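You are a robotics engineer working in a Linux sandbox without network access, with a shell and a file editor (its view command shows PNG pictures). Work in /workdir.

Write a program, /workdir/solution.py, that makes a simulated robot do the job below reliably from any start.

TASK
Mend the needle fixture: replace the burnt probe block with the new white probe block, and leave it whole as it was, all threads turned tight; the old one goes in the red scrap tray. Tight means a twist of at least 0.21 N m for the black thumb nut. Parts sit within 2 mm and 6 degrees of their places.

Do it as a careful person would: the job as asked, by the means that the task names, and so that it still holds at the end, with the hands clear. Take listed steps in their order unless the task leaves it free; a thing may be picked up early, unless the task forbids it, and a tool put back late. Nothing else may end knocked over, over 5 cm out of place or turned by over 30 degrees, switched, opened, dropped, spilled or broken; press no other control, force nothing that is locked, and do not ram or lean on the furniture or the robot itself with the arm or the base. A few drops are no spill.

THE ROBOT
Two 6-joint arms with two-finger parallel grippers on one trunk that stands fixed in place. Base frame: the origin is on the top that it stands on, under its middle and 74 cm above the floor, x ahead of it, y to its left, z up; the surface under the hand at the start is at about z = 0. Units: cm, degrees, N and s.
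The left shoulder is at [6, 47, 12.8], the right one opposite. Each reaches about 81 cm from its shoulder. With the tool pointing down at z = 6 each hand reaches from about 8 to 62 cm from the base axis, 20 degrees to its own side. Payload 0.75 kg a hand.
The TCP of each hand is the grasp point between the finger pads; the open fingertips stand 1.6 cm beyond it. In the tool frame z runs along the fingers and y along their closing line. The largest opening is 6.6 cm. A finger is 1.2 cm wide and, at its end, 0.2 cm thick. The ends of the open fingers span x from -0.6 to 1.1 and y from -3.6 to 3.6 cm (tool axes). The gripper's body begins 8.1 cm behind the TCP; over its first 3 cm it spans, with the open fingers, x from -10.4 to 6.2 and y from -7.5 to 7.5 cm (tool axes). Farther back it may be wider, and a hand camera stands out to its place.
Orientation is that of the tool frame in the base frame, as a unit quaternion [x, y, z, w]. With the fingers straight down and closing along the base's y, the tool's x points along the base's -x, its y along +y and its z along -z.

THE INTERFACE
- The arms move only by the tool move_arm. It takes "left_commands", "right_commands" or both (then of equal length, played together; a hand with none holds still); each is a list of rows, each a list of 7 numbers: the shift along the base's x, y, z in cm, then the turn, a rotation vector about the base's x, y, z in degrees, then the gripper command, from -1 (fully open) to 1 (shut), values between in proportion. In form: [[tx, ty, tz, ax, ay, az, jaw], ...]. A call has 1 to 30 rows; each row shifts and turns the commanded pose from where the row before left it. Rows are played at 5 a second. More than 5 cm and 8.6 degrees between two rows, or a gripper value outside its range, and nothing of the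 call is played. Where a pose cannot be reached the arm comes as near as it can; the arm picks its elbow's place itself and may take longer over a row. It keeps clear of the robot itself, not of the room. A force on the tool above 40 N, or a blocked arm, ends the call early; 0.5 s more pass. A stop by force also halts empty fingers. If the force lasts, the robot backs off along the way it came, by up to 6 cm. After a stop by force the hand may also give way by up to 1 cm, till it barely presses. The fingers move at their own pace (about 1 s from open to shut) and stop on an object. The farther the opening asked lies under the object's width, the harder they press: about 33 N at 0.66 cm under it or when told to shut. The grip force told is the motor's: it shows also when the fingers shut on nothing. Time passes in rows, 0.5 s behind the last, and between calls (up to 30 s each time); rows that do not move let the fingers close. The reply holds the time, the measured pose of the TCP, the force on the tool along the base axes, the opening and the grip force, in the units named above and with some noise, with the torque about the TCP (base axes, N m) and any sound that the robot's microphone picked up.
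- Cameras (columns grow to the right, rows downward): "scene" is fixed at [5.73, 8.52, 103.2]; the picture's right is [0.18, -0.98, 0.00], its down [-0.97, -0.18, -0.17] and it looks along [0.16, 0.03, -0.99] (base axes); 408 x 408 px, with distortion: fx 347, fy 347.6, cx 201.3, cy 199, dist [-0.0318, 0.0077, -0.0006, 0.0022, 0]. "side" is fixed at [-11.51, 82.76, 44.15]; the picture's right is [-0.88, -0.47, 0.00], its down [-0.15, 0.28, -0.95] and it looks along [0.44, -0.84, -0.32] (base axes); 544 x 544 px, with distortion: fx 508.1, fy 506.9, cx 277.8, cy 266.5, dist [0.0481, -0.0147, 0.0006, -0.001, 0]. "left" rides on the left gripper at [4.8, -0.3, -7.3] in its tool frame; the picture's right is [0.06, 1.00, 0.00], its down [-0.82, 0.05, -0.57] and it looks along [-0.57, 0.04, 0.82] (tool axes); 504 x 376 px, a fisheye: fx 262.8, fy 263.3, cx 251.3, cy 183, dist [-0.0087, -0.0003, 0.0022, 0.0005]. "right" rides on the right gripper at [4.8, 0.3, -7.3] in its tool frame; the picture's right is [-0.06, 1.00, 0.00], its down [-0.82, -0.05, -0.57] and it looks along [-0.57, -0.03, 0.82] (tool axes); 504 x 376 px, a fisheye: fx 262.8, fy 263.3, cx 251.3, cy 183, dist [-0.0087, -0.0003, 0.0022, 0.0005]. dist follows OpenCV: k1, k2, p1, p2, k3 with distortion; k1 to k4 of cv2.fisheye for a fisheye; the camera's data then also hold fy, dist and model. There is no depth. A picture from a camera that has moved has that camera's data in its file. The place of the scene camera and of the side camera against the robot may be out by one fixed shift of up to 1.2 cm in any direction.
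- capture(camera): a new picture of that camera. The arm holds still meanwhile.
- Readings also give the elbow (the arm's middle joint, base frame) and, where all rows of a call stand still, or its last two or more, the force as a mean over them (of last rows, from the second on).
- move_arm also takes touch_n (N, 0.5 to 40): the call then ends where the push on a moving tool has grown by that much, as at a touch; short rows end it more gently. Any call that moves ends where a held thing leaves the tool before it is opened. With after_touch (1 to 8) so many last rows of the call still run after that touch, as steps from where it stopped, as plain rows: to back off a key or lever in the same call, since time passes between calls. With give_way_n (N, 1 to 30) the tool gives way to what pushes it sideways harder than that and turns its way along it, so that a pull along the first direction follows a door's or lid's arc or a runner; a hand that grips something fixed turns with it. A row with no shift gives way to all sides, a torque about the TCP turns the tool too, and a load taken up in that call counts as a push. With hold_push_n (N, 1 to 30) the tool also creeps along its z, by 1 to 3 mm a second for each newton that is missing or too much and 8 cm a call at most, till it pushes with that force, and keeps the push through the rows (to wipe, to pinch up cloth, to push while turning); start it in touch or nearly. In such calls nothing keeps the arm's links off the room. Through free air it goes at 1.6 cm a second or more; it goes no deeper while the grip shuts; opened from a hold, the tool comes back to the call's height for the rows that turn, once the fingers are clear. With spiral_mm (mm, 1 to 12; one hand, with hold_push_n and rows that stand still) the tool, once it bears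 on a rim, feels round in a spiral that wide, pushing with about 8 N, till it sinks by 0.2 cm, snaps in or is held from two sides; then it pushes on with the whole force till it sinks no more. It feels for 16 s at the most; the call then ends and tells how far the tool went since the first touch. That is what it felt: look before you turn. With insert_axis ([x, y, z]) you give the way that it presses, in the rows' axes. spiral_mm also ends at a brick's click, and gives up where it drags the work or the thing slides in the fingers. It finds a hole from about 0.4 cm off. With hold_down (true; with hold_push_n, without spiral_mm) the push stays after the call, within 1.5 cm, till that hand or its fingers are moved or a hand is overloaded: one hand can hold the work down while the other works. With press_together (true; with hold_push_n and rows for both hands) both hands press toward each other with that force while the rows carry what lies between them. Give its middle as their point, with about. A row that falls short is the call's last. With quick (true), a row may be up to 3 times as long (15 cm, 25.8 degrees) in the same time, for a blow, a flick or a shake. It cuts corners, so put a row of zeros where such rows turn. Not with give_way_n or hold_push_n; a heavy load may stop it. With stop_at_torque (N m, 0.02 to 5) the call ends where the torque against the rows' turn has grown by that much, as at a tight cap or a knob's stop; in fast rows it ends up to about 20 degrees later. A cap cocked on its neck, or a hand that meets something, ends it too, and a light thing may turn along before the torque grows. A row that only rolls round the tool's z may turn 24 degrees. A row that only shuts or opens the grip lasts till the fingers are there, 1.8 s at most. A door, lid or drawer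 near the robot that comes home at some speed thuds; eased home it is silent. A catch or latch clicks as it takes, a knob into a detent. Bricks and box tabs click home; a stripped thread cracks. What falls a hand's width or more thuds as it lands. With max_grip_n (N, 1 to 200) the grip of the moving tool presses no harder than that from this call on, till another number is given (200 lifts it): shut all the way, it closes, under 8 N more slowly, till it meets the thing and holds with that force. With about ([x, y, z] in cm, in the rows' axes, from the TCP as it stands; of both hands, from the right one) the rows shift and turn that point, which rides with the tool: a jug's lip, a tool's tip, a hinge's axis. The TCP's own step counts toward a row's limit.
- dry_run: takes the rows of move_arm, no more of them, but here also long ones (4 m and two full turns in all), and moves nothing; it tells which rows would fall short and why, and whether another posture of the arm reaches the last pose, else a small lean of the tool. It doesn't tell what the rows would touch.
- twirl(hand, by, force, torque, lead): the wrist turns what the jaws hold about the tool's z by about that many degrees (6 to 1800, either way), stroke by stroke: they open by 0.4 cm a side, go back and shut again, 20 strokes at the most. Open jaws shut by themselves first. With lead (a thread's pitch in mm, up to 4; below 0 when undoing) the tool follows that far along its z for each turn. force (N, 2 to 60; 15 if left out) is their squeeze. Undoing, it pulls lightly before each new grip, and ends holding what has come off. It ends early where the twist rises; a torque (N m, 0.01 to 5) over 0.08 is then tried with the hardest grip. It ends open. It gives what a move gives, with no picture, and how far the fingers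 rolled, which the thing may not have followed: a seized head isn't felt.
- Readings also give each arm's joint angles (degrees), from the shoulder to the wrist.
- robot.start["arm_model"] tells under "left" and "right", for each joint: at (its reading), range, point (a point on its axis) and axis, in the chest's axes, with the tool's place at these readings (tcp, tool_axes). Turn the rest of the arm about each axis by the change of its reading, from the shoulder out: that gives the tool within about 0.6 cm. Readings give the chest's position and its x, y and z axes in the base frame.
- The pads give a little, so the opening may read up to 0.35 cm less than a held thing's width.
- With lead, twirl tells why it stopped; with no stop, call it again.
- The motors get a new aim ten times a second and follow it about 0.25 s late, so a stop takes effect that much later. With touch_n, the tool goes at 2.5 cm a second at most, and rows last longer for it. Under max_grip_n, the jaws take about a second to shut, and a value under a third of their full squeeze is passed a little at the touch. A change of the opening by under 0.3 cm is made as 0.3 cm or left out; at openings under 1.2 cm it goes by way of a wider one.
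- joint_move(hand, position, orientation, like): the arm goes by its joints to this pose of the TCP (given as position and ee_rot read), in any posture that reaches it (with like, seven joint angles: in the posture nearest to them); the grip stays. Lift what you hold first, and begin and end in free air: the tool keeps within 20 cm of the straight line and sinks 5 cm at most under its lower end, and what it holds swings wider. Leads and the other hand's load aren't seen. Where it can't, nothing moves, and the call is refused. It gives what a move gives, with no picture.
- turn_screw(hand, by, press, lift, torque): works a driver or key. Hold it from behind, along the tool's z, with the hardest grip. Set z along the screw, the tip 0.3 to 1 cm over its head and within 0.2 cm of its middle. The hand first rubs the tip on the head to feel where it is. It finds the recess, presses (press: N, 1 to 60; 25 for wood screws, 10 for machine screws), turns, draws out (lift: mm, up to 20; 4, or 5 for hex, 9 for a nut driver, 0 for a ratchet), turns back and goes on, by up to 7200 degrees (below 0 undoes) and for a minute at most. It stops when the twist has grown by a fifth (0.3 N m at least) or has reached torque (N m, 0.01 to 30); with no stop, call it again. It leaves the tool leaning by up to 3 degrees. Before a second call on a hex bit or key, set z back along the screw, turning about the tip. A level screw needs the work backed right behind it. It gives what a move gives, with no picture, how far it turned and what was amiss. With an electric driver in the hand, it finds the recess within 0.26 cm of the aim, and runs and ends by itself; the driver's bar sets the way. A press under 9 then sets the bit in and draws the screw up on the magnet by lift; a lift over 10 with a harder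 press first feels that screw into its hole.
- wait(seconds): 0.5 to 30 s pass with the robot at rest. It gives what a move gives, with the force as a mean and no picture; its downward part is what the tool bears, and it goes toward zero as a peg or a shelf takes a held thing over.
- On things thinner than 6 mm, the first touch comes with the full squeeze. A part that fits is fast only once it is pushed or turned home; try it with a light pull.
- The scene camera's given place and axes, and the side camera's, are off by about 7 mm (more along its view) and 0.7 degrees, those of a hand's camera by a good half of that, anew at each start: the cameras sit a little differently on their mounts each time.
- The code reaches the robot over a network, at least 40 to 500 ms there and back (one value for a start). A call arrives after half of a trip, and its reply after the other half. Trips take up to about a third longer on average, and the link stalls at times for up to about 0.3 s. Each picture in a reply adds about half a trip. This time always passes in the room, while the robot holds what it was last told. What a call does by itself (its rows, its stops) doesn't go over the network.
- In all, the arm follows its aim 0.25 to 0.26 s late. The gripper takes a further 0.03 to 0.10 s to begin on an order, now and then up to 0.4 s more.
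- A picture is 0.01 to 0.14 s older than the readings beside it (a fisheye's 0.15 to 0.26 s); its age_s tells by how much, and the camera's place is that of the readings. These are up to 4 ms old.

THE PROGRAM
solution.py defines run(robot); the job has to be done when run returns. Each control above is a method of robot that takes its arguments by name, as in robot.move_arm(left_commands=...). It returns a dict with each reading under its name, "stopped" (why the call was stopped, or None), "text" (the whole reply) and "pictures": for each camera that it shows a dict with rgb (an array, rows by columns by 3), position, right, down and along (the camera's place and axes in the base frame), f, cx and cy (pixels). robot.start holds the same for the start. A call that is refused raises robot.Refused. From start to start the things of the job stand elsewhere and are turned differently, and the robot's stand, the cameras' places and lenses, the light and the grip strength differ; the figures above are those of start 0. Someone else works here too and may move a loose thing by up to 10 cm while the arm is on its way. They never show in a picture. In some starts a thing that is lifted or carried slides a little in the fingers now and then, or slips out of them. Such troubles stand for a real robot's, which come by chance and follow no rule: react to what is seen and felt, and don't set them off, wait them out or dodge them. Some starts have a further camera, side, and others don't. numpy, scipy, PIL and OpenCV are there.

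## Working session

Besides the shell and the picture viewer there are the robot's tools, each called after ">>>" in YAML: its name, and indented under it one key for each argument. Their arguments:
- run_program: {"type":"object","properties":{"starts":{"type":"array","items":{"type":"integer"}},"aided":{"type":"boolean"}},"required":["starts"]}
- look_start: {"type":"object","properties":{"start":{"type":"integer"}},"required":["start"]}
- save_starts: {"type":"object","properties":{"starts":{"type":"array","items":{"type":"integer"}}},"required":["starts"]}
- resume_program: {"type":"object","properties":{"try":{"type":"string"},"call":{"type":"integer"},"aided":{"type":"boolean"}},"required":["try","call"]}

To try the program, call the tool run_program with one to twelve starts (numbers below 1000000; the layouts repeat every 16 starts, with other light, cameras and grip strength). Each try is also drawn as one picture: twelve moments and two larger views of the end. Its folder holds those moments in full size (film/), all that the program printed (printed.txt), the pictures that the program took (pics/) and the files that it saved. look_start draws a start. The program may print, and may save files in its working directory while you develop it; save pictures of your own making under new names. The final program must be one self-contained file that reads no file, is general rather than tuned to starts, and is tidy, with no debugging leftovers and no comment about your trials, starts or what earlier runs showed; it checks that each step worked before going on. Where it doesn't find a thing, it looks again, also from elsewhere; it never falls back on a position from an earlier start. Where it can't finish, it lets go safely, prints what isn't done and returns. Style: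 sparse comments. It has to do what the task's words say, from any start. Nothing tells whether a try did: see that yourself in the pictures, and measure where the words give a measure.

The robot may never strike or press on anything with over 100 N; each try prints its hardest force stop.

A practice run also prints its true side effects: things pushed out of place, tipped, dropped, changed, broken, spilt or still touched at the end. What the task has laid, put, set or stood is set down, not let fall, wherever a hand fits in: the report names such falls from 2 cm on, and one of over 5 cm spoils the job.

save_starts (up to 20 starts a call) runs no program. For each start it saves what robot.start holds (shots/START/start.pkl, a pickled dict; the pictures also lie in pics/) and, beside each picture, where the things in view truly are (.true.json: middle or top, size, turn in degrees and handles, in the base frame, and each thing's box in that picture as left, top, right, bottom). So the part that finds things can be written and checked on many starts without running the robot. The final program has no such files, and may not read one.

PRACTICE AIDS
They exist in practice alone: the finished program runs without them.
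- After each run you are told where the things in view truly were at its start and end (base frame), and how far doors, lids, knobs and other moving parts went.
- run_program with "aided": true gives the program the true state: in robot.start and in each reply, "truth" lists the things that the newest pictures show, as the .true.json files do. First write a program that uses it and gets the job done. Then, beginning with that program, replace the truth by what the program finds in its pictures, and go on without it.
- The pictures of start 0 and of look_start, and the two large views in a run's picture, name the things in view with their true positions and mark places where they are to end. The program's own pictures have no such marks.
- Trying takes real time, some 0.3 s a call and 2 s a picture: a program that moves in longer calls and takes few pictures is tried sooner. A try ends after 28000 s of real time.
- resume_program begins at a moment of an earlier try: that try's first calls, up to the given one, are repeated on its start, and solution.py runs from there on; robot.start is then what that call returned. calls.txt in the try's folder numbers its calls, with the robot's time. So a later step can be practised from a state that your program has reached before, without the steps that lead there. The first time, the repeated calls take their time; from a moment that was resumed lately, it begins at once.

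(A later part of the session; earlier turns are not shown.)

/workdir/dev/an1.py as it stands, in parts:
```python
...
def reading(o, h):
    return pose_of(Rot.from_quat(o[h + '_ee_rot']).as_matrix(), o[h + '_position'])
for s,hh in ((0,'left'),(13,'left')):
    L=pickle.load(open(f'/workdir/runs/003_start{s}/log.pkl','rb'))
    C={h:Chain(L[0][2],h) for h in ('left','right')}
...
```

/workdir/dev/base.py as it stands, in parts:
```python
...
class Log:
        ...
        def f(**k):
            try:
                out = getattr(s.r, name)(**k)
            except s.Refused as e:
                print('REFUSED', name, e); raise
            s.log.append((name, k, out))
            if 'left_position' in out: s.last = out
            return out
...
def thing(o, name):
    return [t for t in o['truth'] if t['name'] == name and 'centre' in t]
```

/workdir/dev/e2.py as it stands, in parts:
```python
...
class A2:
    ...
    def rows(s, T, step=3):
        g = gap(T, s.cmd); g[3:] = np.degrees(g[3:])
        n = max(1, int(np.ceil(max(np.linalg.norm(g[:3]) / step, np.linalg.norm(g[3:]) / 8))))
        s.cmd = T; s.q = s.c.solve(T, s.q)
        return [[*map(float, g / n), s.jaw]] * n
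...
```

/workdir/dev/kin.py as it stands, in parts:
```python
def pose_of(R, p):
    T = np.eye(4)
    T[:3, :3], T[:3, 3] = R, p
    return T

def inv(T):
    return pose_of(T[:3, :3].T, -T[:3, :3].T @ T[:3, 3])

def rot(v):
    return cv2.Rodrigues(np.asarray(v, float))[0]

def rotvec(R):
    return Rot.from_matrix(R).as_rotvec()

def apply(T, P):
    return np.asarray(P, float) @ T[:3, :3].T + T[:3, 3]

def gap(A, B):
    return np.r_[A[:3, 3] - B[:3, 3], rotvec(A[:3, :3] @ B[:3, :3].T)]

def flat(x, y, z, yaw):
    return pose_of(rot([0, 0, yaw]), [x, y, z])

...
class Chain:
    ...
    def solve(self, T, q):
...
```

```bash
cd /workdir; cat > dev/vis.py <<'EOF'
class View:
    """A picture with its lens."""

    def __init__(self, pic):
        self.rgb = np.asarray(pic['rgb'], np.float32)
        self.soft = cv2.GaussianBlur(self.rgb, (0, 0), 0.6)
        self.f = np.array([pic['f'], pic.get('fy', pic['f'])])
        self.c = np.array([pic['cx'], pic['cy']])
        self.k = np.r_[pic.get('dist', []), np.zeros(5)]
        self.fisheye = pic.get('model') == 'fisheye'
        axes = np.array([pic['right'], pic['down'], pic['along']]).T
        self.given = pose_of(Rot.from_matrix(axes).as_matrix(), pic['position'])
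        self.size = np.array(self.rgb.shape[1::-1])

    def project(self, P):
        xy, z, k = P[..., :2], P[..., 2], self.k
        if self.fisheye:
            r = np.maximum(np.linalg.norm(xy, axis=-1), 1e-9)
            a = np.arctan2(r, z)
            s = a * a
            uv = xy * (a * (1 + s * (k[0] + s * (k[1] + s * (k[2] + s * k[3])))) / r)[..., None]
        else:
            x, y = np.moveaxis(np.clip(xy / np.maximum(z, 1e-3)[..., None], -1.5, 1.5), -1, 0)
            s = x * x + y * y
            g = 1 + s * (k[0] + s * (k[1] + s * k[4]))
            uv = np.stack([x * g + 2 * k[2] * x * y + k[3] * (s + 2 * x * x),
                           y * g + 2 * k[3] * x * y + k[2] * (s + 2 * y * y)], -1)
        return uv * self.f + self.c

    def inside(self, uv, margin=3):
        ok = np.all((uv > margin) & (uv < self.size - 1 - margin), -1)
        if self.fisheye:
            ok &= np.linalg.norm(uv - self.c, axis=-1) < 1.0 * self.f[0]
        return ok

    def sample(self, uv, image=None):
        image = self.soft if image is None else image
        m = uv.reshape(-1, uv.shape[-2], 2).astype(np.float32)
        out = cv2.remap(image, m, None, cv2.INTER_CUBIC, borderMode=cv2.BORDER_REPLICATE)
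        return out.reshape(uv.shape[:-1] + image.shape[2:])


# the way the colour changes on stepping onto a face; ANY takes every step
STEPS = np.array([[0, 0, 0], [-1, 2, -1], [1, 1, -2], [-1, 0, 1], [-1, -1, -1], [1, 1, 1], [2, -1, -1]], float)
STEPS[1:] /= np.linalg.norm(STEPS[1:], axis=1)[:, None]
ANY, GREEN, YELLOW, BLUE, DARK, LIGHT, RED = range(7)
X, Y, Z = np.eye(3)


class Shape:
    """Points on the edges of a part, and the boxes that hide what lies behind it."""

    def __init__(self):
        self.rows, self.boxes = [], []

    def points(self, P, T, inward, face, kind, hidden=None, weight=1.0):
        """`face` must look at the camera and `hidden` away from it for the edge to count."""
        n = len(P)
        cols = [P, T, inward, face, np.zeros(3) if hidden is None else hidden, [kind], [weight]]
        self.rows.append(np.hstack([np.broadcast_to(c, (n, np.shape(c)[-1])) for c in cols]))

    def line(self, a, b, inward, face, kind, hidden=None, weight=1.0, pitch=0.3, trim=0.15):
        a, b = np.array(a, float), np.array(b, float)
        length = np.linalg.norm(b - a)
        s = np.linspace(trim, length - trim, max(2, int(round(length / pitch))))
        self.points(a + s[:, None] * (b - a) / length, (b - a) / length, inward, face, kind, hidden, weight)

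    def frame(self, x, y, z, half_x, half_y, kind, hole=False, crease=None, **more):
        for n, t, h, w in ((X, Y, half_x, half_y), (Y, X, half_y, half_x)):
            for s in (-1, 1):
                mid = np.array([x, y, z]) + s * h * n
                out = -s * n if hole else s * n
                ends = mid - w * t, mid + w * t
                if crease is None:
                    self.line(*ends, -out, Z, kind, **more)
                else:
                    self.line(*ends, -out, Z, kind, hidden=out, **more)
                    self.line(*ends, -out, out, crease, **dict(more, weight=0.5))

    def belt(self, x, y, z, half_x, half_y, inward, kind, **more):
        for n, t, h, w in ((X, Y, half_x, half_y), (Y, X, half_y, half_x)):
            for s in (-1, 1):
                mid = np.array([x, y, z]) + s * h * n
                self.line(mid - w * t, mid + w * t, inward, s * n, kind, **more)

    def uprights(self, x, y, z0, z1, half_x, half_y, kind, **more):
        for sx in (-1, 1):
            for sy in (-1, 1):
                ends = [[x + sx * half_x, y + sy * half_y, z] for z in (z0, z1)]
                self.line(*ends, -sy * Y, sx * X, kind, hidden=sy * Y, **more)
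                self.line(*ends, -sx * X, sy * Y, kind, hidden=sx * X, **more)

    def ring(self, x, y, z, radius, kind, side=0, count=32, weight=1.0):
        """A level circle: side 1 counts where the wall is seen, -1 where it isn't."""
        a = np.arange(count) * 2 * np.pi / count
        out = np.c_[np.cos(a), np.sin(a), 0 * a]
        self.points([x, y, z] + radius * out, np.cross(Z, out), Z if side > 0 else -out,
                    out if side > 0 else Z, kind, out if side < 0 else None, weight)

    def box(self, x, y, z0, z1, half_x, half_y):
        self.boxes.append((np.array([x - half_x, y - half_y, z0]), np.array([x + half_x, y + half_y, z1])))

    def table(self):
        return np.vstack(self.rows)


def shaded(P, eye, boxes, pad=-0.03):
    """Which points have one of the boxes between them and the eye."""
    out = np.zeros(len(P), bool)
    d = eye - P
    d = np.where(np.abs(d) < 1e-9, 1e-9, d)
    for lo, hi in boxes:
        a, b = (lo - pad - P) / d, (hi + pad - P) / d
        near, far = np.minimum(a, b).max(1), np.maximum(a, b).min(1)
        out |= (far > np.maximum(near, 0)) & (near < 1)
    return out


def seen_edges(view, shape, T, mask=None, others=()):
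    """The edge points in sight with the part at T (camera frame): rows, pixels and inward normals."""
    E = shape.table()
    eye = inv(T)[:3, 3]
    ray = eye - E[:, :3]
    ray /= np.linalg.norm(ray, axis=1)[:, None]
    front = (ray * E[:, 9:12]).sum(1)
    E = E[((front > 0.1) | ~E[:, 9:12].any(1)) & ((ray * E[:, 12:15]).sum(1) <= 0)]
    E = E[~shaded(E[:, :3], eye, shape.boxes)]
    for other, pose in others:
        E = E[~shaded(apply(inv(pose) @ T, E[:, :3]), inv(pose)[:3, 3], other.boxes, 0.12)]
    uv = view.project(apply(T, E[:, :3]))
    ok = view.inside(uv)
    if mask is not None:
        at = np.clip(np.round(uv).astype(int), 0, view.size - 1)
        ok &= mask[at[:, 1], at[:, 0]] == 0
    E, uv = E[ok], uv[ok]
    t = view.project(apply(T, E[:, :3] + 0.01 * E[:, 3:6])) - uv
    n = np.c_[-t[:, 1], t[:, 0]] / np.maximum(np.linalg.norm(t, axis=1), 1e-9)[:, None]
    side = ((view.project(apply(T, E[:, :3] + 0.01 * E[:, 6:9])) - uv) * n).sum(1)
    return E, uv, n * np.where(side < 0, -1, 1)[:, None]


def find_steps(view, E, uv, n, reach):
    """Offset along the normal and strength of the likeliest colour step at each edge point."""
    s = np.arange(-reach - 1, reach + 1.01, 0.5)
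    t = np.c_[n[:, 1], -n[:, 0]]
    line = uv[:, None] + s[None, :, None] * n[:, None]
    profile = sum(view.sample(line + k * t[:, None]) for k in (-1.2, 0, 1.2)) / 3
    slope, s = profile[:, 2:] - profile[:, :-2], s[1:-1]
    kind = E[:, 15].astype(int)
    size = np.linalg.norm(slope, axis=2)
    signed = np.einsum('nsc,nc->ns', slope, STEPS[kind])
    g = np.where(kind[:, None] == ANY, size, signed)
    peak = (g[:, 1:-1] >= g[:, :-2]) & (g[:, 1:-1] > g[:, 2:])
    score = peak * np.sqrt(np.maximum(g[:, 1:-1], 0)) * np.exp(-0.5 * (s[1:-1] / reach) ** 2)
    i, r = score.argmax(1) + 1, np.arange(len(E))
    strength = np.where(score.max(1) > 0, g[r, i], 0)
    j = np.clip(i[:, None] + np.arange(-2, 3), 1, len(s) - 2)
    j = j[r, size[r[:, None], j].argmax(1)]
    crest = (size[r, j] >= size[r, j - 1]) & (size[r, j] >= size[r, j + 1])
    a, b, c = (np.where(crest, size[r, j + k], g[r, i + k]) for k in (-1, 0, 1))
    part = np.clip(0.5 * (a - c) / np.minimum(a - 2 * b + c, -1e-6), -0.5, 0.5)
    return s[np.where(crest, j, i)] + 0.5 * part, strength


def nudge(d, pivot):
    R = rot(d[3:])
    return pose_of(R, d[:3] + pivot - R @ pivot)


def edge_slopes(view, T, P, n, pivot):
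    """How far the points move along their normals as the part shifts and turns about the pivot."""
    Q = apply(T, P)
    uv = view.project(Q)
    g = np.stack([((view.project(Q + 1e-3 * a) - uv) * n).sum(1) for a in T[:3, :3].T], 1) / 1e-3
    return np.c_[g, np.cross(P - pivot, g)]


def fit(view, shape, T0, sigma, mask=None, others=(), reaches=(8, 5, 3, 2, 2), pivot=(0, 0, 0), start=None):
    """Pose of a part in the camera frame, from its edges; sigma says how far it may lie from T0."""
    pivot, prior = np.array(pivot, float), np.diag(1 / np.square(sigma))
    T = T0 if start is None else start
    share, count, H = 0, 0, prior
    for reach in reaches:
        E, uv, n = seen_edges(view, shape, T, mask, others)
        if len(E) < 8:
            return Fit(T, 0, 0, prior)
        offset, strength = find_steps(view, E, uv, n, reach)
        goal = uv + offset[:, None] * n
        trust = E[:, 16] * np.clip((strength - 2) / 6, 0, 1)
        for scale in np.maximum(0.5, reach * np.array([0.6, 0.4, 0.25, 0.2])):
            miss = ((goal - view.project(apply(T, E[:, :3]))) * n).sum(1)
            w = trust / (1 + (miss / scale) ** 2) ** 2 / (2 * scale) ** 2
            J = edge_slopes(view, T, E[:, :3], n, pivot)
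            D = inv(T0) @ T
            off = np.r_[apply(D, pivot) - pivot, rotvec(D[:3, :3])]
            H = J.T @ (w[:, None] * J) + prior
            T = T @ nudge(np.linalg.solve(H, J.T @ (w * miss) - prior @ off), pivot)
        good = (np.abs(miss) < 1) & (strength > 3)
        share, count = E[good, 16].sum() / E[:, 16].sum(), int(good.sum())
    return Fit(T, share, count, H)


class Fit:
    def __init__(self, pose, share, count, info):
        self.pose, self.share, self.count = pose, share, count
        self.spread = np.sqrt(np.diag(np.linalg.inv(info)))


def best_shifts(view, shape, T, mask=None, others=(), reach=30, keep=3):
    """Poses like T, moved across the view to where the part's edges meet colour steps."""
    E, uv, n = seen_edges(view, shape, T, mask, others)
    if len(E) < 8:
        return [T]
    blur = cv2.GaussianBlur(view.rgb, (0, 0), 2.0)
    gx, gy = (cv2.Sobel(blur, cv2.CV_32F, *d) / 8 for d in ((1, 0), (0, 1)))
    E, uv, n = (a[::max(1, len(E) // 200)] for a in (E, uv, n))
    Q = apply(T, E[:, :3])
    depth = np.median(np.linalg.norm(Q, axis=1))
    steps = np.arange(-reach, reach + 1, 2.0) * depth / view.f[0]
    shifts = np.stack(np.meshgrid(steps, steps, [0], indexing='ij'), -1).reshape(-1, 3) @ T[:3, :3].T
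    at = view.project(Q[None] + shifts[:, None])
    slope = view.sample(at, gx) * n[:, :1] + view.sample(at, gy) * n[:, 1:]
    kind = E[:, 15].astype(int)
    g = np.where(kind == ANY, 0.3 * np.linalg.norm(slope, axis=2), (slope * STEPS[kind]).sum(2))
    score = (np.tanh(g / 4) * view.inside(at)).sum(1).reshape(len(steps), -1).astype(np.float32)
    tops = np.flatnonzero(score == cv2.dilate(score, np.ones((5, 5))))
    tops = tops[np.argsort(-score.ravel()[tops])][:keep]
    return [pose_of(T[:3, :3], T[:3, 3] + shifts[i]) for i in tops]


def locate(view, shape, T0, sigma, mask=None, others=(), reach=30, pivot=(0, 0, 0)):
    starts = best_shifts(view, shape, T0, mask, others, reach)
    fits = [fit(view, shape, T0, sigma, mask, others, pivot=pivot, start=s) for s in starts + [T0]]
    return max(fits, key=lambda f: f.count * f.share)
EOF
cat > dev/dbg.py <<'EOF'
import cv2,sys,glob,json,os
np=__import__('numpy')
for _f in ('base','kin','vis'): exec(open(f'/workdir/dev/{_f}.py').read())
np.set_printoptions(precision=2,suppress=True,linewidth=200)
def reading(o, h):
    return pose_of(Rot.from_quat(o[h + '_ee_rot']).as_matrix(), o[h + '_position'])
def load(run):
    L=pickle.load(open(glob.glob(f'/workdir/runs/{run}*/log.pkl')[0],'rb')); out=[]; last=None
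    for n,k,o in L:
        if 'left_position' in o: last=o
        if n=='capture': out.append((k['camera'],o['pictures'][k['camera']],last))
    return L,out
def draw(view,items,f=3,crop=None,g=.8,mask=None):
    im=((view.rgb[...,::-1]/255)**g*255).astype(np.uint8)
    im=cv2.resize(im,None,fx=f,fy=f,interpolation=cv2.INTER_CUBIC)
    if mask is not None:
        cs,_=cv2.findContours(cv2.resize(mask,None,fx=f,fy=f),cv2.RETR_LIST,cv2.CHAIN_APPROX_NONE); cv2.drawContours(im,cs,-1,(255,255,0),1)
    for shape,T,*rest in items:
        E,uv,n=seen_edges(view,shape,T,*rest)
        if not len(E): continue
        off,st=find_steps(view,E,uv,n,2)
        for p,o,s in zip(uv,off,st):
            q=((p+.5)*f-.5)
            cv2.circle(im,(int(q[0]*16),int(q[1]*16)),20,(255,0,255) if abs(o)<1 and s>3 else (0,0,255),-1,cv2.LINE_AA,4)
    if crop: im=im[int(crop[1]*f):int(crop[3]*f),int(crop[0]*f):int(crop[2]*f)]
    return im
def grid(ims,n):
    h=max(i.shape[0] for i in ims); w=max(i.shape[1] for i in ims)
    ims=[cv2.copyMakeBorder(i,0,h-i.shape[0],0,w-i.shape[1],0) for i in ims]
    ims+= [0*ims[0]]*(-len(ims)%n)
    return np.vstack([np.hstack(ims[i:i+n]) for i in range(0,len(ims),n)])
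def deg(g):
    g=np.array(g,float); g[...,3:]*=57.296; return g
EOF
cat > dev/fing.py <<'EOF'
exec(open('/workdir/dev/dbg.py').read())
from scipy.optimize import least_squares
# finger edges: +y finger, y measured from its face
def rays(v,uv):
    p=(np.array(uv,float)-v.c)/v.f; r=np.linalg.norm(p,axis=-1,keepdims=True); a=r.copy()
    for _ in range(5): s=a*a; a=r/(1+s*(v.k[0]+s*(v.k[1]+s*(v.k[2]+s*v.k[3]))))
    return np.c_[p/r*np.sin(a),np.cos(a)]
L,caps=load('002_start2')
v=View(caps[12][1]); M=inv(reading(caps[12][2],'right'))@v.given
def tri(a,b):
    # a: pixel on -y finger, b: on +y finger; symmetric pair
    da=M[:3,:3]@rays(v,[a])[0]; db=M[:3,:3]@rays(v,[b])[0]
    return da/ -da[1], db/db[1]
for a,b in [((166,137),(329,127)),((171,157),(326,147)),((128,330),(379,320)),((45,192),(457,173)),((85,238),(413,226)),((122,200),(386,201)),((50,240),(447,225)),((78,298),(432,281)),((42,255),(457,241))]:
    da,db=tri(a,b); print(a,da,db)
print(M)
ims=[]
L,caps=load('003_start0')
for h,p,o in caps[1:6]+caps[-15:-14]:
    ims.append(draw(View(p),[],1,g=.6))
cv2.imwrite('/workdir/tmp/a.png',grid(ims,3))
EOF
python3 dev/fing.py
```

```text
(166, 137) [-1.11 -1.    2.54] [-1.43  1.    3.3 ]
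(171, 157) [-1.37 -1.    2.55] [-1.78  1.    3.36]
(128, 330) [-1.72 -1.    0.66] [-2.13  1.    0.86]
(45, 192) [-0.53 -1.    0.76] [-0.61  1.    0.87]
(85, 238) [-0.92 -1.    0.85] [-1.14  1.    1.05]
(122, 200) [-1.05 -1.    1.36] [-1.27  1.    1.47]
(50, 240) [-0.72 -1.    0.63] [-0.89  1.    0.78]
(78, 298) [-1.09 -1.    0.54] [-1.23  1.    0.66]
(42, 255) [-0.73 -1.    0.54] [-0.89  1.    0.67]
[[-0.06 -0.82 -0.57  4.84]
 [ 1.   -0.05 -0.03  0.34]
 [-0.   -0.58  0.82 -7.23]
 [ 0.    0.    0.    1.  ]]
```

View /workdir/tmp/a.png

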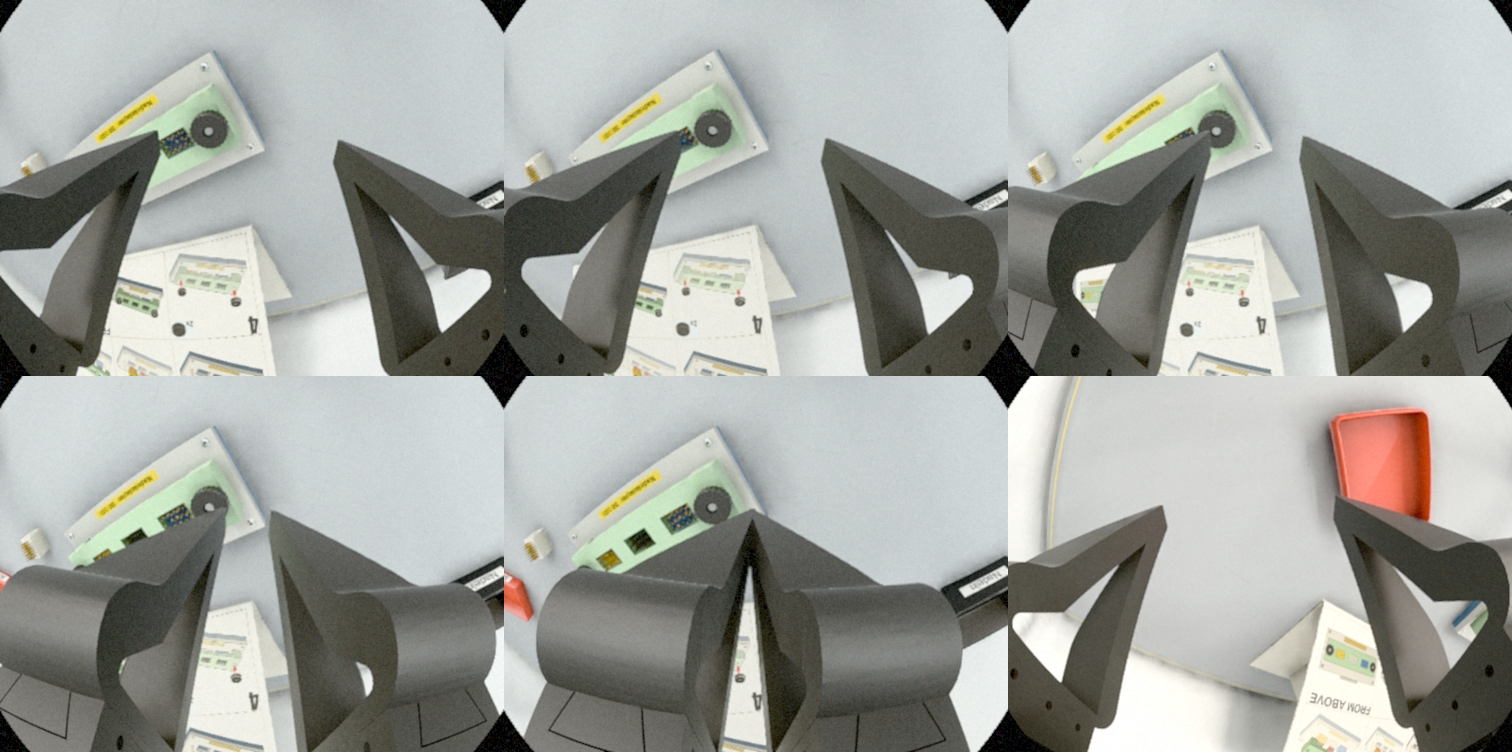

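```bash
cd /workdir; cat > dev/fing.py <<'EOF'
exec(open('/workdir/dev/dbg.py').read())
from scipy.optimize import least_squares
def rays(v,uv):
    p=(np.array(uv,float)-v.c)/v.f; r=np.linalg.norm(p,axis=-1,keepdims=True); a=r.copy()
    for _ in range(5): s=a*a; a=r/(1+s*(v.k[0]+s*(v.k[1]+s*(v.k[2]+s*v.k[3]))))
    return np.c_[p/r*np.sin(a),np.cos(a)]
L,caps=load('003_start0')
v=View(caps[1][1]); M=inv(reading(caps[1][2],'left'))@v.given
def line(obs):
    A=[];b=[];R=[]
    for w,s,p,q in obs:
        d=rays(v,[p,q])@M[:3,:3].T; C=M[:3,3].copy()
        d[:,1]*=s; C[1]=C[1]*s-w/2
        n=np.cross(*d); n/=np.linalg.norm(n); A.append(n); b.append(n@C); R.append((C,d))
    A=np.array(A);b=np.array(b)
    t=np.linalg.svd(A)[2][-1]; p0=np.linalg.lstsq(np.vstack([A,t*10]),np.r_[b,0],rcond=None)[0]
    for C,d in R:
        out=[]
        for e in d:
            x=np.linalg.lstsq(np.c_[t,-e],C-p0,rcond=None)[0]; out.append(p0+t*x[0])
        print(out)
print('outer');line([(6.6,-1,(155,130),(0,194)),(6.6,1,(338,140),(470,208)),(0,-1,(248,135),(125,194)),(0,1,(250,135),(378,208))])
print('inner');line([(6.6,-1,(160,152),(100,345)),(6.6,1,(334,162),(370,355)),(1.65,-1,(224,160),(196,370)),(1.65,1,(270,160),(281,370))])
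print('tip');line([(6.6,-1,(157,131),(160,152)),(6.6,1,(337,140),(334,162)),(1.65,-1,(224,133),(224,156)),(1.65,1,(272,135),(270,158))])
print('knuckle');line([(1.65,-1,(20,190),(110,200)),(1.65,1,(470,213),(380,213)),(0,-1,(80,193),(180,208)),(0,1,(415,210),(330,214))])
EOF
python3 dev/fing.py
```

```text
outer
[array([1.19, 0.06, 0.72]), array([ 1.69,  3.03, -3.85])]
[array([ 1.15, -0.2 ,  1.12]), array([ 1.62,  2.61, -3.21])]
[array([1.21, 0.16, 0.57]), array([ 1.63,  2.69, -3.32])]
[array([ 1.17, -0.08,  0.95]), array([ 1.63,  2.66, -3.27])]
inner
[array([0.13, 0.01, 1.14]), array([-1.68,  0.19, -5.5 ])]
[array([0.15, 0.01, 1.21]), array([-1.67,  0.19, -5.46])]
[array([0.07, 0.01, 0.9 ]), array([-1.73,  0.2 , -5.67])]
[array([0.12, 0.01, 1.06]), array([-1.71,  0.19, -5.59])]
tip
[array([1.  , 0.03, 1.32]), array([0.16, 0.03, 1.23])]
[array([0.96, 0.03, 1.32]), array([0.07, 0.03, 1.22])]
[array([0.96, 0.03, 1.32]), array([0.08, 0.03, 1.22])]
[array([0.97, 0.03, 1.32]), array([0.08, 0.03, 1.22])]
knuckle
[array([ 4.26,  0.48, -6.56]), array([ 1.39,  2.36, -3.22])]
[array([ 3.8 ,  0.78, -6.02]), array([-0.24,  3.43, -1.34])]
[array([ 5.31, -0.21, -7.78]), array([ 4.15,  0.55, -6.43])]
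[array([ 4.1 ,  0.59, -6.37]), array([  8.3 ,  -2.17, -11.25])]
```

>>> save_starts:
  starts: [16,17,18,19,20,21,22,23,24,25,26,27,28,29,30,31,32,33,34,35]

```text
shots/16: start.pkl, pics/000_scene.true.json, pics/000_right.true.json, pics/000_left.true.json, pics/000_side.true.json
shots/17: start.pkl, pics/000_scene.true.json, pics/000_right.true.json, pics/000_left.true.json, pics/000_side.true.json
shots/18: start.pkl, pics/000_scene.true.json, pics/000_right.true.json, pics/000_left.true.json, pics/000_side.true.json
shots/19: start.pkl, pics/000_scene.true.json, pics/000_right.true.json, pics/000_left.true.json, pics/000_side.true.json
shots/20: start.pkl, pics/000_scene.true.json, pics/000_right.true.json, pics/000_left.true.json, pics/000_side.true.json
shots/21: start.pkl, pics/000_scene.true.json, pics/000_right.true.json, pics/000_left.true.json, pics/000_side.true.json
shots/22: start.pkl, pics/000_scene.true.json, pics/000_right.true.json, pics/000_left.true.json, pics/000_side.true.json
shots/23: start.pkl, pics/000_scene.true.json, pics/000_right.true.json, pics/000_left.true.json, pics/000_side.true.json
shots/24: start.pkl, pics/000_scene.true.json, pics/000_right.true.json, pics/000_left.true.json, pics/000_side.true.json
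shots/25: start.pkl, pics/000_scene.true.json, pics/000_right.true.json, pics/000_left.true.json, pics/000_side.true.json
shots/26: start.pkl, pics/000_scene.true.json, pics/000_right.true.json, pics/000_left.true.json, pics/000_side.true.json
shots/27: start.pkl, pics/000_scene.true.json, pics/000_right.true.json, pics/000_left.true.json, pics/000_side.true.json
shots/28: start.pkl, pics/000_scene.true.json, pics/000_right.true.json, pics/000_left.true.json, pics/000_side.true.json
shots/29: start.pkl, pics/000_scene.true.json, pics/000_right.true.json, pics/000_left.true.json, pics/000_side.true.json
shots/30: start.pkl, pics/000_scene.true.json, pics/000_right.true.json, pics/000_left.true.json, pics/000_side.true.json
shots/31: start.pkl, pics/000_scene.true.json, pics/000_right.true.json, pics/000_left.true.json, pics/000_side.true.json
shots/32: start.pkl, pics/000_scene.true.json, pics/000_right.true.json, pics/000_left.true.json, pics/000_side.true.json
shots/33: start.pkl, pics/000_scene.true.json, pics/000_right.true.json, pics/000_left.true.json, pics/000_side.true.json
shots/34: start.pkl, pics/000_scene.true.json, pics/000_right.true.json, pics/000_left.true.json, pics/000_side.true.json
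shots/35: start.pkl, pics/000_scene.true.json, pics/000_right.true.json, pics/000_left.true.json, pics/000_side.true.json
```

>>> save_starts:
  starts: [36,37,38,39,40,41,42,43,44,45,46,47,48,49,50,51,52,53,54,55]

```text
shots/36: start.pkl, pics/000_scene.true.json, pics/000_right.true.json, pics/000_left.true.json, pics/000_side.true.json
shots/37: start.pkl, pics/000_scene.true.json, pics/000_right.true.json, pics/000_left.true.json, pics/000_side.true.json
shots/38: start.pkl, pics/000_scene.true.json, pics/000_right.true.json, pics/000_left.true.json, pics/000_side.true.json
shots/39: start.pkl, pics/000_scene.true.json, pics/000_right.true.json, pics/000_left.true.json, pics/000_side.true.json
shots/40: start.pkl, pics/000_scene.true.json, pics/000_right.true.json, pics/000_left.true.json, pics/000_side.true.json
shots/41: start.pkl, pics/000_scene.true.json, pics/000_right.true.json, pics/000_left.true.json, pics/000_side.true.json
shots/42: start.pkl, pics/000_scene.true.json, pics/000_right.true.json, pics/000_left.true.json, pics/000_side.true.json
shots/43: start.pkl, pics/000_scene.true.json, pics/000_right.true.json, pics/000_left.true.json, pics/000_side.true.json
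shots/44: start.pkl, pics/000_scene.true.json, pics/000_right.true.json, pics/000_left.true.json, pics/000_side.true.json
shots/45: start.pkl, pics/000_scene.true.json, pics/000_right.true.json, pics/000_left.true.json, pics/000_side.true.json
shots/46: start.pkl, pics/000_scene.true.json, pics/000_right.true.json, pics/000_left.true.json, pics/000_side.true.json
shots/47: start.pkl, pics/000_scene.true.json, pics/000_right.true.json, pics/000_left.true.json, pics/000_side.true.json
shots/48: start.pkl, pics/000_scene.true.json, pics/000_right.true.json, pics/000_left.true.json, pics/000_side.true.json
shots/49: start.pkl, pics/000_scene.true.json, pics/000_right.true.json, pics/000_left.true.json, pics/000_side.true.json
shots/50: start.pkl, pics/000_scene.true.json, pics/000_right.true.json, pics/000_left.true.json, pics/000_side.true.json
shots/51: start.pkl, pics/000_scene.true.json, pics/000_right.true.json, pics/000_left.true.json, pics/000_side.true.json
shots/52: start.pkl, pics/000_scene.true.json, pics/000_right.true.json, pics/000_left.true.json, pics/000_side.true.json
shots/53: start.pkl, pics/000_scene.true.json, pics/000_right.true.json, pics/000_left.true.json, pics/000_side.true.json
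shots/54: start.pkl, pics/000_scene.true.json, pics/000_right.true.json, pics/000_left.true.json, pics/000_side.true.json
shots/55: start.pkl, pics/000_scene.true.json, pics/000_right.true.json, pics/000_left.true.json, pics/000_side.true.json
```

```bash
cd /workdir; cat > dev/fing2.py <<'EOF'
exec(open('/workdir/dev/dbg.py').read())
import scipy.sparse as sp
V0=np.array([[.6,.03,1.6],[-.3,.03,1.55],[-.3,.0,1.55],[-2.0,.19,-4.9],[.65,.15,1.5],[1.25,2.5,-2.8]])
def fingers(V,w):
    s=Shape()
    for k in (-1,1):
        W=(V+[0,w/2,0])*[1,k,1]
        s.line(W[0],W[1],k*Y,np.zeros(3),DARK,pitch=.08,trim=.12)
        s.line(W[2],W[3],k*Y,np.zeros(3),DARK,pitch=.15,trim=.15) 
        s.line(W[4],W[5],-X,np.zeros(3),DARK,pitch=.12,trim=.15)
    return s
groups={}
for s in range(56):
    d=pickle.load(open(f'/workdir/shots/{s}/start.pkl','rb'))
    for h in ('left','right'):
        groups[s,h]=[(View(d['pictures'][h]),d[h+'_width'])]
        groups[s,h][0][0].M=inv(reading(d,h))@groups[s,h][0][0].given
for s in (0,2,5,13):
    for h,p,o in load(f'003_start{s}')[1]:
        if o.get('tag')=='width' and h!='scene' and o[h+'_width']>1: groups[s,h].append((View(p),o[h+'_width']))
nom={}
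for h in ('left','right'):
    Ms=[g[0][0].M for k,g in groups.items() if k[1]==h]
    nom[h]=pose_of(Rot.from_matrix([m[:3,:3] for m in Ms]).mean().as_matrix(),np.mean([m[:3,3] for m in Ms],0)); print(h,np.round(nom[h],4).tolist())
sig=np.r_[[.25]*3,[np.radians(.3)]*3]
V=V0.copy(); Ts={}
for k,g in groups.items():
    v,w=g[0]; C=nom[k[1]][:3,3]
    best=None
    for dz in (-.4,0,.4):
        T0=inv(nom[k[1]])
        for st in best_shifts(v,fingers(V,w),T0@flat(0,0,dz,0),reach=22,keep=1):
            f=fit(v,fingers(V,w),T0,sig,pivot=C,start=st)
            if best is None or f.count>best.count: best=f
    Ts[k]=best.pose
keys=list(groups)
for it in range(9):
    rows=[];rhs=[];N=18+6*len(keys); H=np.zeros((N,N)); b=np.zeros(N); allm=[]
    for gi,k in enumerate(keys):
        C=nom[k[1]][:3,3]; T=Ts[k]; idx=np.r_[0:18,18+6*gi:24+6*gi]
        for v,w in groups[k]:
            for sg in (-1,1):
              for e,(n_,inw) in enumerate(((10,sg*Y),(40,sg*Y),(40,-X))):
                W=(V+[0,w/2,0])*[1,sg,1]; a,bb=W[2*e],W[2*e+1]; ln=np.linalg.norm(bb-a)
                t=np.linspace(.15/ln,1-.15/ln,n_); P=a+t[:,None]*(bb-a)
                sh=Shape(); sh.points(P,(bb-a)/ln,inw,np.zeros(3),DARK)
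                E,uv,n=seen_edges(v,sh,T)
                if len(E)<3: continue
                t=(E[:,:3]-a)@(bb-a)/ln**2
                off,st=find_steps(v,E,uv,n,4 if it<3 else 2)
                wt=np.clip((st-5)/10,0,1)/(1+(off/(2 if it<3 else .6))**2)**2
                J=edge_slopes(v,T,E[:,:3],n,C); JV=np.zeros((len(E),18)); g3=J[:,:3]*[1,sg,1]
                JV[:,6*e:6*e+3]=g3*(1-t[:,None]); JV[:,6*e+3:6*e+6]=g3*t[:,None]
                JJ=np.c_[JV,J]; H[np.ix_(idx,idx)]+=JJ.T@(wt[:,None]*JJ); b[idx]+=JJ.T@(wt*off)
                allm+= [(e,tt,o) for tt,o,s_ in zip(t,off,st) if s_>8]
        D=nom[k[1]]@T; o=np.r_[apply(D,C)-C,rotvec(D[:3,:3])]
        H[idx[18:],idx[18:]]+=1/sig**2; b[idx[18:]]-=o/sig**2
    for e in range(3):
        t=V[2*e+1]-V[2*e]; t/=np.linalg.norm(t)
        for j in (0,3): H[6*e+j:6*e+j+3,6*e+j:6*e+j+3]+=1e5*np.outer(t,t)+np.eye(3)
    d=np.linalg.solve(H,b); V+=d[:18].reshape(6,3)
    for gi,k in enumerate(keys): Ts[k]=Ts[k]@nudge(d[18+6*gi:24+6*gi],nom[k[1]][:3,3])
    allm=np.array(allm); print(it,np.median(abs(allm[:,2])),np.mean(abs(allm[:,2])<.7))
np.set_printoptions(precision=3)
print(V.tolist().__repr__()); print(V)
for e in range(3): print(e,[round(np.median(allm[(allm[:,0]==e)&(abs(allm[:,1]-t)<.06),2]),2) for t in np.linspace(.1,.9,9)])
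O=np.array([deg(gap(inv(Ts[k]),nom[k[1]])) for k in keys]); print(O.mean(0),O.std(0),abs(O).max(0))
for k,o in zip(keys,O):
    if k[0] in (0,2,5,13): print(k,o)
pickle.dump((V,nom,Ts),open('/workdir/dev/fing.pkl','wb'))
cv2.imwrite('/workdir/tmp/a.png',grid([draw(v,[(fingers(V,w),Ts[2,'left'])],1.5) for v,w in groups[2,'left'][1:5]],2))
EOF
python3 dev/fing2.py
```

```text
left [[0.0601, -0.8168, -0.5737, 4.772], [0.9982, 0.049, 0.0348, -0.285], [-0.0003, -0.5748, 0.8183, -7.2332], [0.0, 0.0, 0.0, 1.0]]
right [[-0.06, -0.8165, -0.5742, 4.7757], [0.9982, -0.0491, -0.0346, 0.285], [0.0001, -0.5752, 0.818, -7.2914], [0.0, 0.0, 0.0, 1.0]]
0 0.5458573103865884 0.5985840438489647
1 0.13573007758820665 0.9021134175691937
2 0.09477308744727568 0.9442874144599821
3 0.08303148252173578 0.982498784637822
4 0.0804989678975 0.987168936106539
5 0.0805361796464148 0.987018331462776
6 0.08001131466801123 0.9873157225173987
7 0.0800816632145301 0.9872413664085008
8 0.07983568661877402 0.9866422210581456
[[0.5979374126709414, -0.007424859175690892, 1.6624862796479967], [-0.30476137296031724, -0.005629674639946539, 1.6142726520306478], [-0.16224458418480128, 0.01134571720112334, 1.5100350005178969], [-2.433182863664371, 0.6429451656785117, -4.751476616227934], [0.8786705312971936, 0.247343478458421, 1.5849086209502774], [1.7777261776840063, 2.1909392325381467, -2.902377151909556]]
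[[ 0.598 -0.007  1.662]
 [-0.305 -0.006  1.614]
 [-0.162  0.011  1.51 ]
 [-2.433  0.643 -4.751]
 [ 0.879  0.247  1.585]
 [ 1.778  2.191 -2.902]]
0 [np.float64(nan), np.float64(0.07), np.float64(0.04), np.float64(-0.01), np.float64(-0.06), np.float64(-0.13), np.float64(-0.03), np.float64(0.31), np.float64(nan)]
1 [np.float64(0.01), np.float64(0.01), np.float64(0.0), np.float64(-0.01), np.float64(-0.01), np.float64(-0.02), np.float64(-0.01), np.float64(0.0), np.float64(0.02)]
2 [np.float64(0.0), np.float64(-0.0), np.float64(-0.0), np.float64(-0.0), np.float64(-0.01), np.float64(-0.01), np.float64(-0.0), np.float64(-0.0), np.float64(0.0)]
[ 0.     0.044 -0.    -0.054  0.    -0.025] [0.288 0.23  0.408 0.212 0.197 0.231] [0.719 0.604 0.822 0.657 0.587 0.573]
(0, 'left') [-0.142  0.135  0.393 -0.218  0.344  0.019]
(0, 'right') [-0.349  0.349 -0.086 -0.102  0.16  -0.562]
(2, 'left') [ 0.099  0.282 -0.099 -0.392  0.052  0.098]
(2, 'right') [ 0.267  0.217 -0.642  0.145  0.005  0.141]
(5, 'left') [-0.493 -0.304  0.329  0.045 -0.195 -0.279]
(5, 'right') [ 0.308  0.216 -0.161  0.243  0.032 -0.147]
(13, 'left') [-0.065  0.029  0.065  0.04  -0.135  0.121]
(13, 'right') [ 0.296  0.108 -0.547  0.224 -0.045 -0.041]
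numpy/_core/fromnumeric.py:3860: RuntimeWarning: Mean of empty slice.
  return _methods._mean(a, axis=axis, dtype=dtype,
numpy/_core/_methods.py:144: RuntimeWarning: invalid value encountered in scalar divide
  ret = ret.dtype.type(ret / rcount)
```

```bash
cd /workdir; cat > dev/fixba.py <<'EOF'
exec(open('/workdir/dev/dbg.py').read())
V,nom,Ts=pickle.load(open('/workdir/dev/fing.pkl','rb'))
def finger_mask(view,Tc,w):
    m=np.zeros(view.rgb.shape[:2],np.uint8)
    for k in (-1,1):
        pts=np.array([V[0],V[1],V[3],[-3.3,.9,-7],[-1,8,-7],[2.3,9,-5],[2.2,2.5,-3.3],V[5],V[4]])
        pts=(pts+[0,w/2,0])*[1,k,1]
        P=np.vstack([np.linspace(a,b,12) for a,b in zip(pts,np.roll(pts,-1,0))])
        cv2.fillPoly(m,[np.round(view.project(apply(Tc,P))).astype(np.int32)],1)
    return cv2.dilate(m,np.ones((7,7),np.uint8))
D=dict(bx=11,by=5.2,bz=3.0,mid=1.8,px=10,py=2.7,pz=5.6,wx=1.5,wy=1.0,wp=5.0,lx0=-4.5,lx1=4.5,ly0=-4.6,ly1=-3.4,nr=1.5,nz=7.2,nx=8.8,fx=7.4,uz=4.7,hr=.35)
def fixture(D):
    g=type('o',(),D); s=Shape()
    s.frame(0,0,g.bz,g.bx,g.by,ANY)
    s.belt(0,0,g.mid,g.bx,g.by,-Z,BLUE)
    s.belt(0,0,0,g.bx,g.by,Z,BLUE,weight=.3)
    s.frame((g.lx0+g.lx1)/2,(g.ly0+g.ly1)/2,g.bz,(g.lx1-g.lx0)/2,(g.ly1-g.ly0)/2,YELLOW)
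    s.box(0,0,0,g.bz,g.bx,g.by)
    s.frame(0,0,g.pz,g.px,g.py,GREEN,crease=ANY)
    s.uprights(0,0,g.bz,g.pz,g.px,g.py,GREEN)
    for k in (-1,0,1): s.frame(k*g.wp,0,g.pz,g.wx,g.wy,LIGHT,hole=True)
    for k in (-1,1):
        s.line([k*g.px,-g.py,g.bz],[k*g.px,g.py,g.bz],Z,k*X,GREEN)
        s.line([-g.fx,k*g.py,g.uz],[g.fx,k*g.py,g.uz],Z,k*Y,GREEN)
        for j in (-1,1):
            s.line([j*g.fx,k*g.py,g.bz],[j*g.px,k*g.py,g.bz],Z,k*Y,GREEN)
            s.line([j*g.fx,k*g.py,g.bz],[j*g.fx,k*g.py,g.uz],j*X,k*Y,GREEN,hidden=-j*X)
        s.box(k*(g.px+g.fx)/2,0,g.bz,g.pz,(g.px-g.fx)/2,g.py)
        s.ring(k*g.nx,0,g.nz,g.nr,DARK,-1); s.ring(k*g.nx,0,g.pz,g.nr,DARK,1)
        s.box(k*g.nx,0,g.pz,g.nz,1.05,1.05)
    s.box(0,0,g.uz,g.pz,g.px,g.py)
    return s
if __name__=='__main__':
  obs=[]
  for s in (0,2,5,13):
    L,caps=load(f'003_start{s}'); t=thing(L[0][2],'green guide plate')[0]; F=flat(*t['centre'][:2],0,np.radians(t['yaw']))
    for h,p,o in caps:
        if h=='scene' or o.get('tag') not in('view','tri'): continue
        v=View(p); Tc=Ts[s,h]; rd=v.given@inv(nom[h]); T0=Tc@inv(rd)@F; m=finger_mask(v,Tc,o[h+'_width'])
        f=locate(v,fixture(D),T0,[2,2,2,.08,.08,.08],m,reach=40)
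        print(s,h,o['tag'],f.count,round(f.share,2),deg(gap(F@inv(f.pose)@Tc,rd)))
        obs.append(dict(s=s,h=h,v=v,m=m,f=f,o=o,F=F,rd=rd,Tc=Tc))
  pickle.dump(obs,open('/workdir/tmp/obs.pkl','wb'))
  cv2.imwrite('/workdir/tmp/a.png',grid([draw(o['v'],[(fixture(D),o['f'].pose,o['m'])],1.5,mask=o['m']) for o in obs[2:60:15]],2))
EOF
time python3 dev/fixba.py | awk 'NR%2==0'
```

```text
0 left view 282 0.82 [-0.19  0.06  0.17 -1.21  2.95 -0.57]
0 left view 170 0.82 [-0.06  0.15  0.12 -1.76  2.62 -0.52]
0 left view 519 0.76 [-0.17  0.13  0.18 -1.25  2.72 -0.85]
0 left view 339 0.76 [-0.04  0.02  0.13 -1.81  2.66 -0.76]
0 left tri 323 0.74 [-0.03  0.08  0.22 -1.66  2.43 -0.52]
0 left tri 328 0.72 [-0.16  0.06  0.15 -1.57  2.95 -0.38]
0 left tri 351 0.8 [-0.18  0.14  0.07 -1.32  2.78 -0.47]
0 left tri 329 0.83 [ 0.03  0.05  0.14 -1.52  2.25 -0.76]
0 left tri 322 0.74 [-0.04  0.06  0.22 -1.5   2.64 -0.47]
0 right view 605 0.84 [ 0.64  0.27 -0.81 -1.51 -1.78  2.46]
0 right view 503 0.86 [ 0.3   0.16 -0.41 -2.17 -1.64  1.77]
0 right view 565 0.8 [ 0.54  0.23 -0.67 -1.75 -1.78  2.43]
0 right view 502 0.86 [ 0.28  0.13 -0.43 -2.16 -1.69  1.83]
0 right view 573 0.87 [ 0.13  0.16 -0.41 -2.22 -1.84  1.9 ]
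2 left view 403 0.8 [-0.59 -0.21  0.47 -2.91  3.72  1.17]
2 left view 438 0.81 [-0.48 -0.3   0.33 -2.74  2.55  1.1 ]
2 left view 591 0.74 [-0.5  -0.3   0.49 -3.45  3.29  1.29]
2 left view 577 0.78 [-0.5  -0.21  0.51 -3.31  3.47  0.92]
2 left tri 336 0.76 [-0.38 -0.31  0.56 -3.56  3.18  1.02]
2 left tri 335 0.75 [-0.52 -0.27  0.49 -3.43  3.44  1.18]
2 left tri 340 0.79 [-0.52 -0.2   0.43 -3.42  3.47  1.02]
2 left tri 316 0.79 [-0.3  -0.19  0.5  -3.69  3.06  0.84]
2 left tri 329 0.75 [-0.32 -0.29  0.54 -3.53  3.17  1.06]
2 right view 627 0.79 [ 0.16 -0.28 -0.05 -0.55  0.65  1.63]
2 right view 506 0.85 [ 0.19 -0.23 -0.05 -0.68  0.77  1.6 ]
2 right view 713 0.83 [ 0.13 -0.23 -0.   -0.56  0.89  1.57]
2 right view 420 0.8 [ 0.18 -0.26 -0.1  -0.61  0.46  1.66]
2 right view 335 0.83 [ 0.09 -0.2   0.02 -0.89  0.89  1.67]
5 left view 484 0.79 [ 0.27  0.6   0.22  0.22  2.64 -3.15]
5 left view 447 0.67 [ 0.3   0.54  0.04 -0.09  2.32 -3.18]
5 left view 448 0.81 [ 0.35  0.76  0.23  0.63  2.07 -3.04]
5 left view 362 0.72 [ 0.37  0.65 -0.   -0.26  2.38 -3.41]
5 left tri 453 0.76 [ 0.28  0.67  0.33  0.42  2.23 -3.23]
5 left tri 460 0.76 [ 0.29  0.68  0.31  0.32  2.34 -3.27]
5 left tri 321 0.74 [ 0.28  0.71  0.28  0.58  2.28 -3.19]
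5 left tri 320 0.75 [ 0.28  0.68  0.25  0.64  2.29 -3.16]
5 left tri 450 0.75 [ 0.27  0.71  0.33  0.38  2.3  -3.21]
5 right view 456 0.69 [ 0.33  0.36  0.09 -0.62 -0.96  1.45]
5 right view 314 0.79 [ 0.08  0.23 -0.17 -0.86 -2.21  1.75]
5 right view 384 0.79 [ 0.16  0.07 -0.17 -0.51 -1.19  1.86]
5 right view 392 0.85 [ 0.12  0.09 -0.19 -0.48 -1.53  2.01]
5 right view 474 0.66 [ 0.37  0.09 -0.29 -0.2  -1.43  2.16]
13 left view 294 0.79 [ 0.32  0.15 -0.19  1.67 -1.4   4.48]
13 left view 225 0.88 [ 0.37  0.14 -0.19  1.58 -1.32  4.57]
13 left view 179 0.82 [ 0.29  0.16 -0.21  1.62 -1.63  4.78]
13 left view 318 0.78 [ 0.42  0.04 -0.17  1.64 -1.32  4.54]
13 left tri 431 0.78 [ 0.34  0.15 -0.17  1.66 -1.47  4.18]
13 left tri 421 0.81 [ 0.34  0.18 -0.21  1.66 -1.65  4.13]
13 left tri 293 0.73 [ 0.35  0.14 -0.16  1.47 -1.16  4.18]
13 left tri 284 0.74 [ 0.35  0.14 -0.16  1.4  -1.11  4.26]
13 left tri 429 0.78 [ 0.34  0.14 -0.14  1.65 -1.45  4.17]
13 right view 437 0.8 [ 1.02 -1.08 -0.16 -4.07 -0.86  2.95]
13 right view 482 0.87 [ 0.63 -0.87 -0.04 -4.54 -0.47  2.89]
13 right view 420 0.78 [ 0.81 -0.96 -0.12 -4.5  -0.89  2.95]
13 right view 362 0.86 [ 0.92 -0.99 -0.14 -4.38 -0.79  3.17]
13 right view 431 0.74 [ 0.8  -1.02 -0.07 -4.59 -0.71  2.97]
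real	0m39.923s
user	0m37.907s
sys	0m3.986s
```

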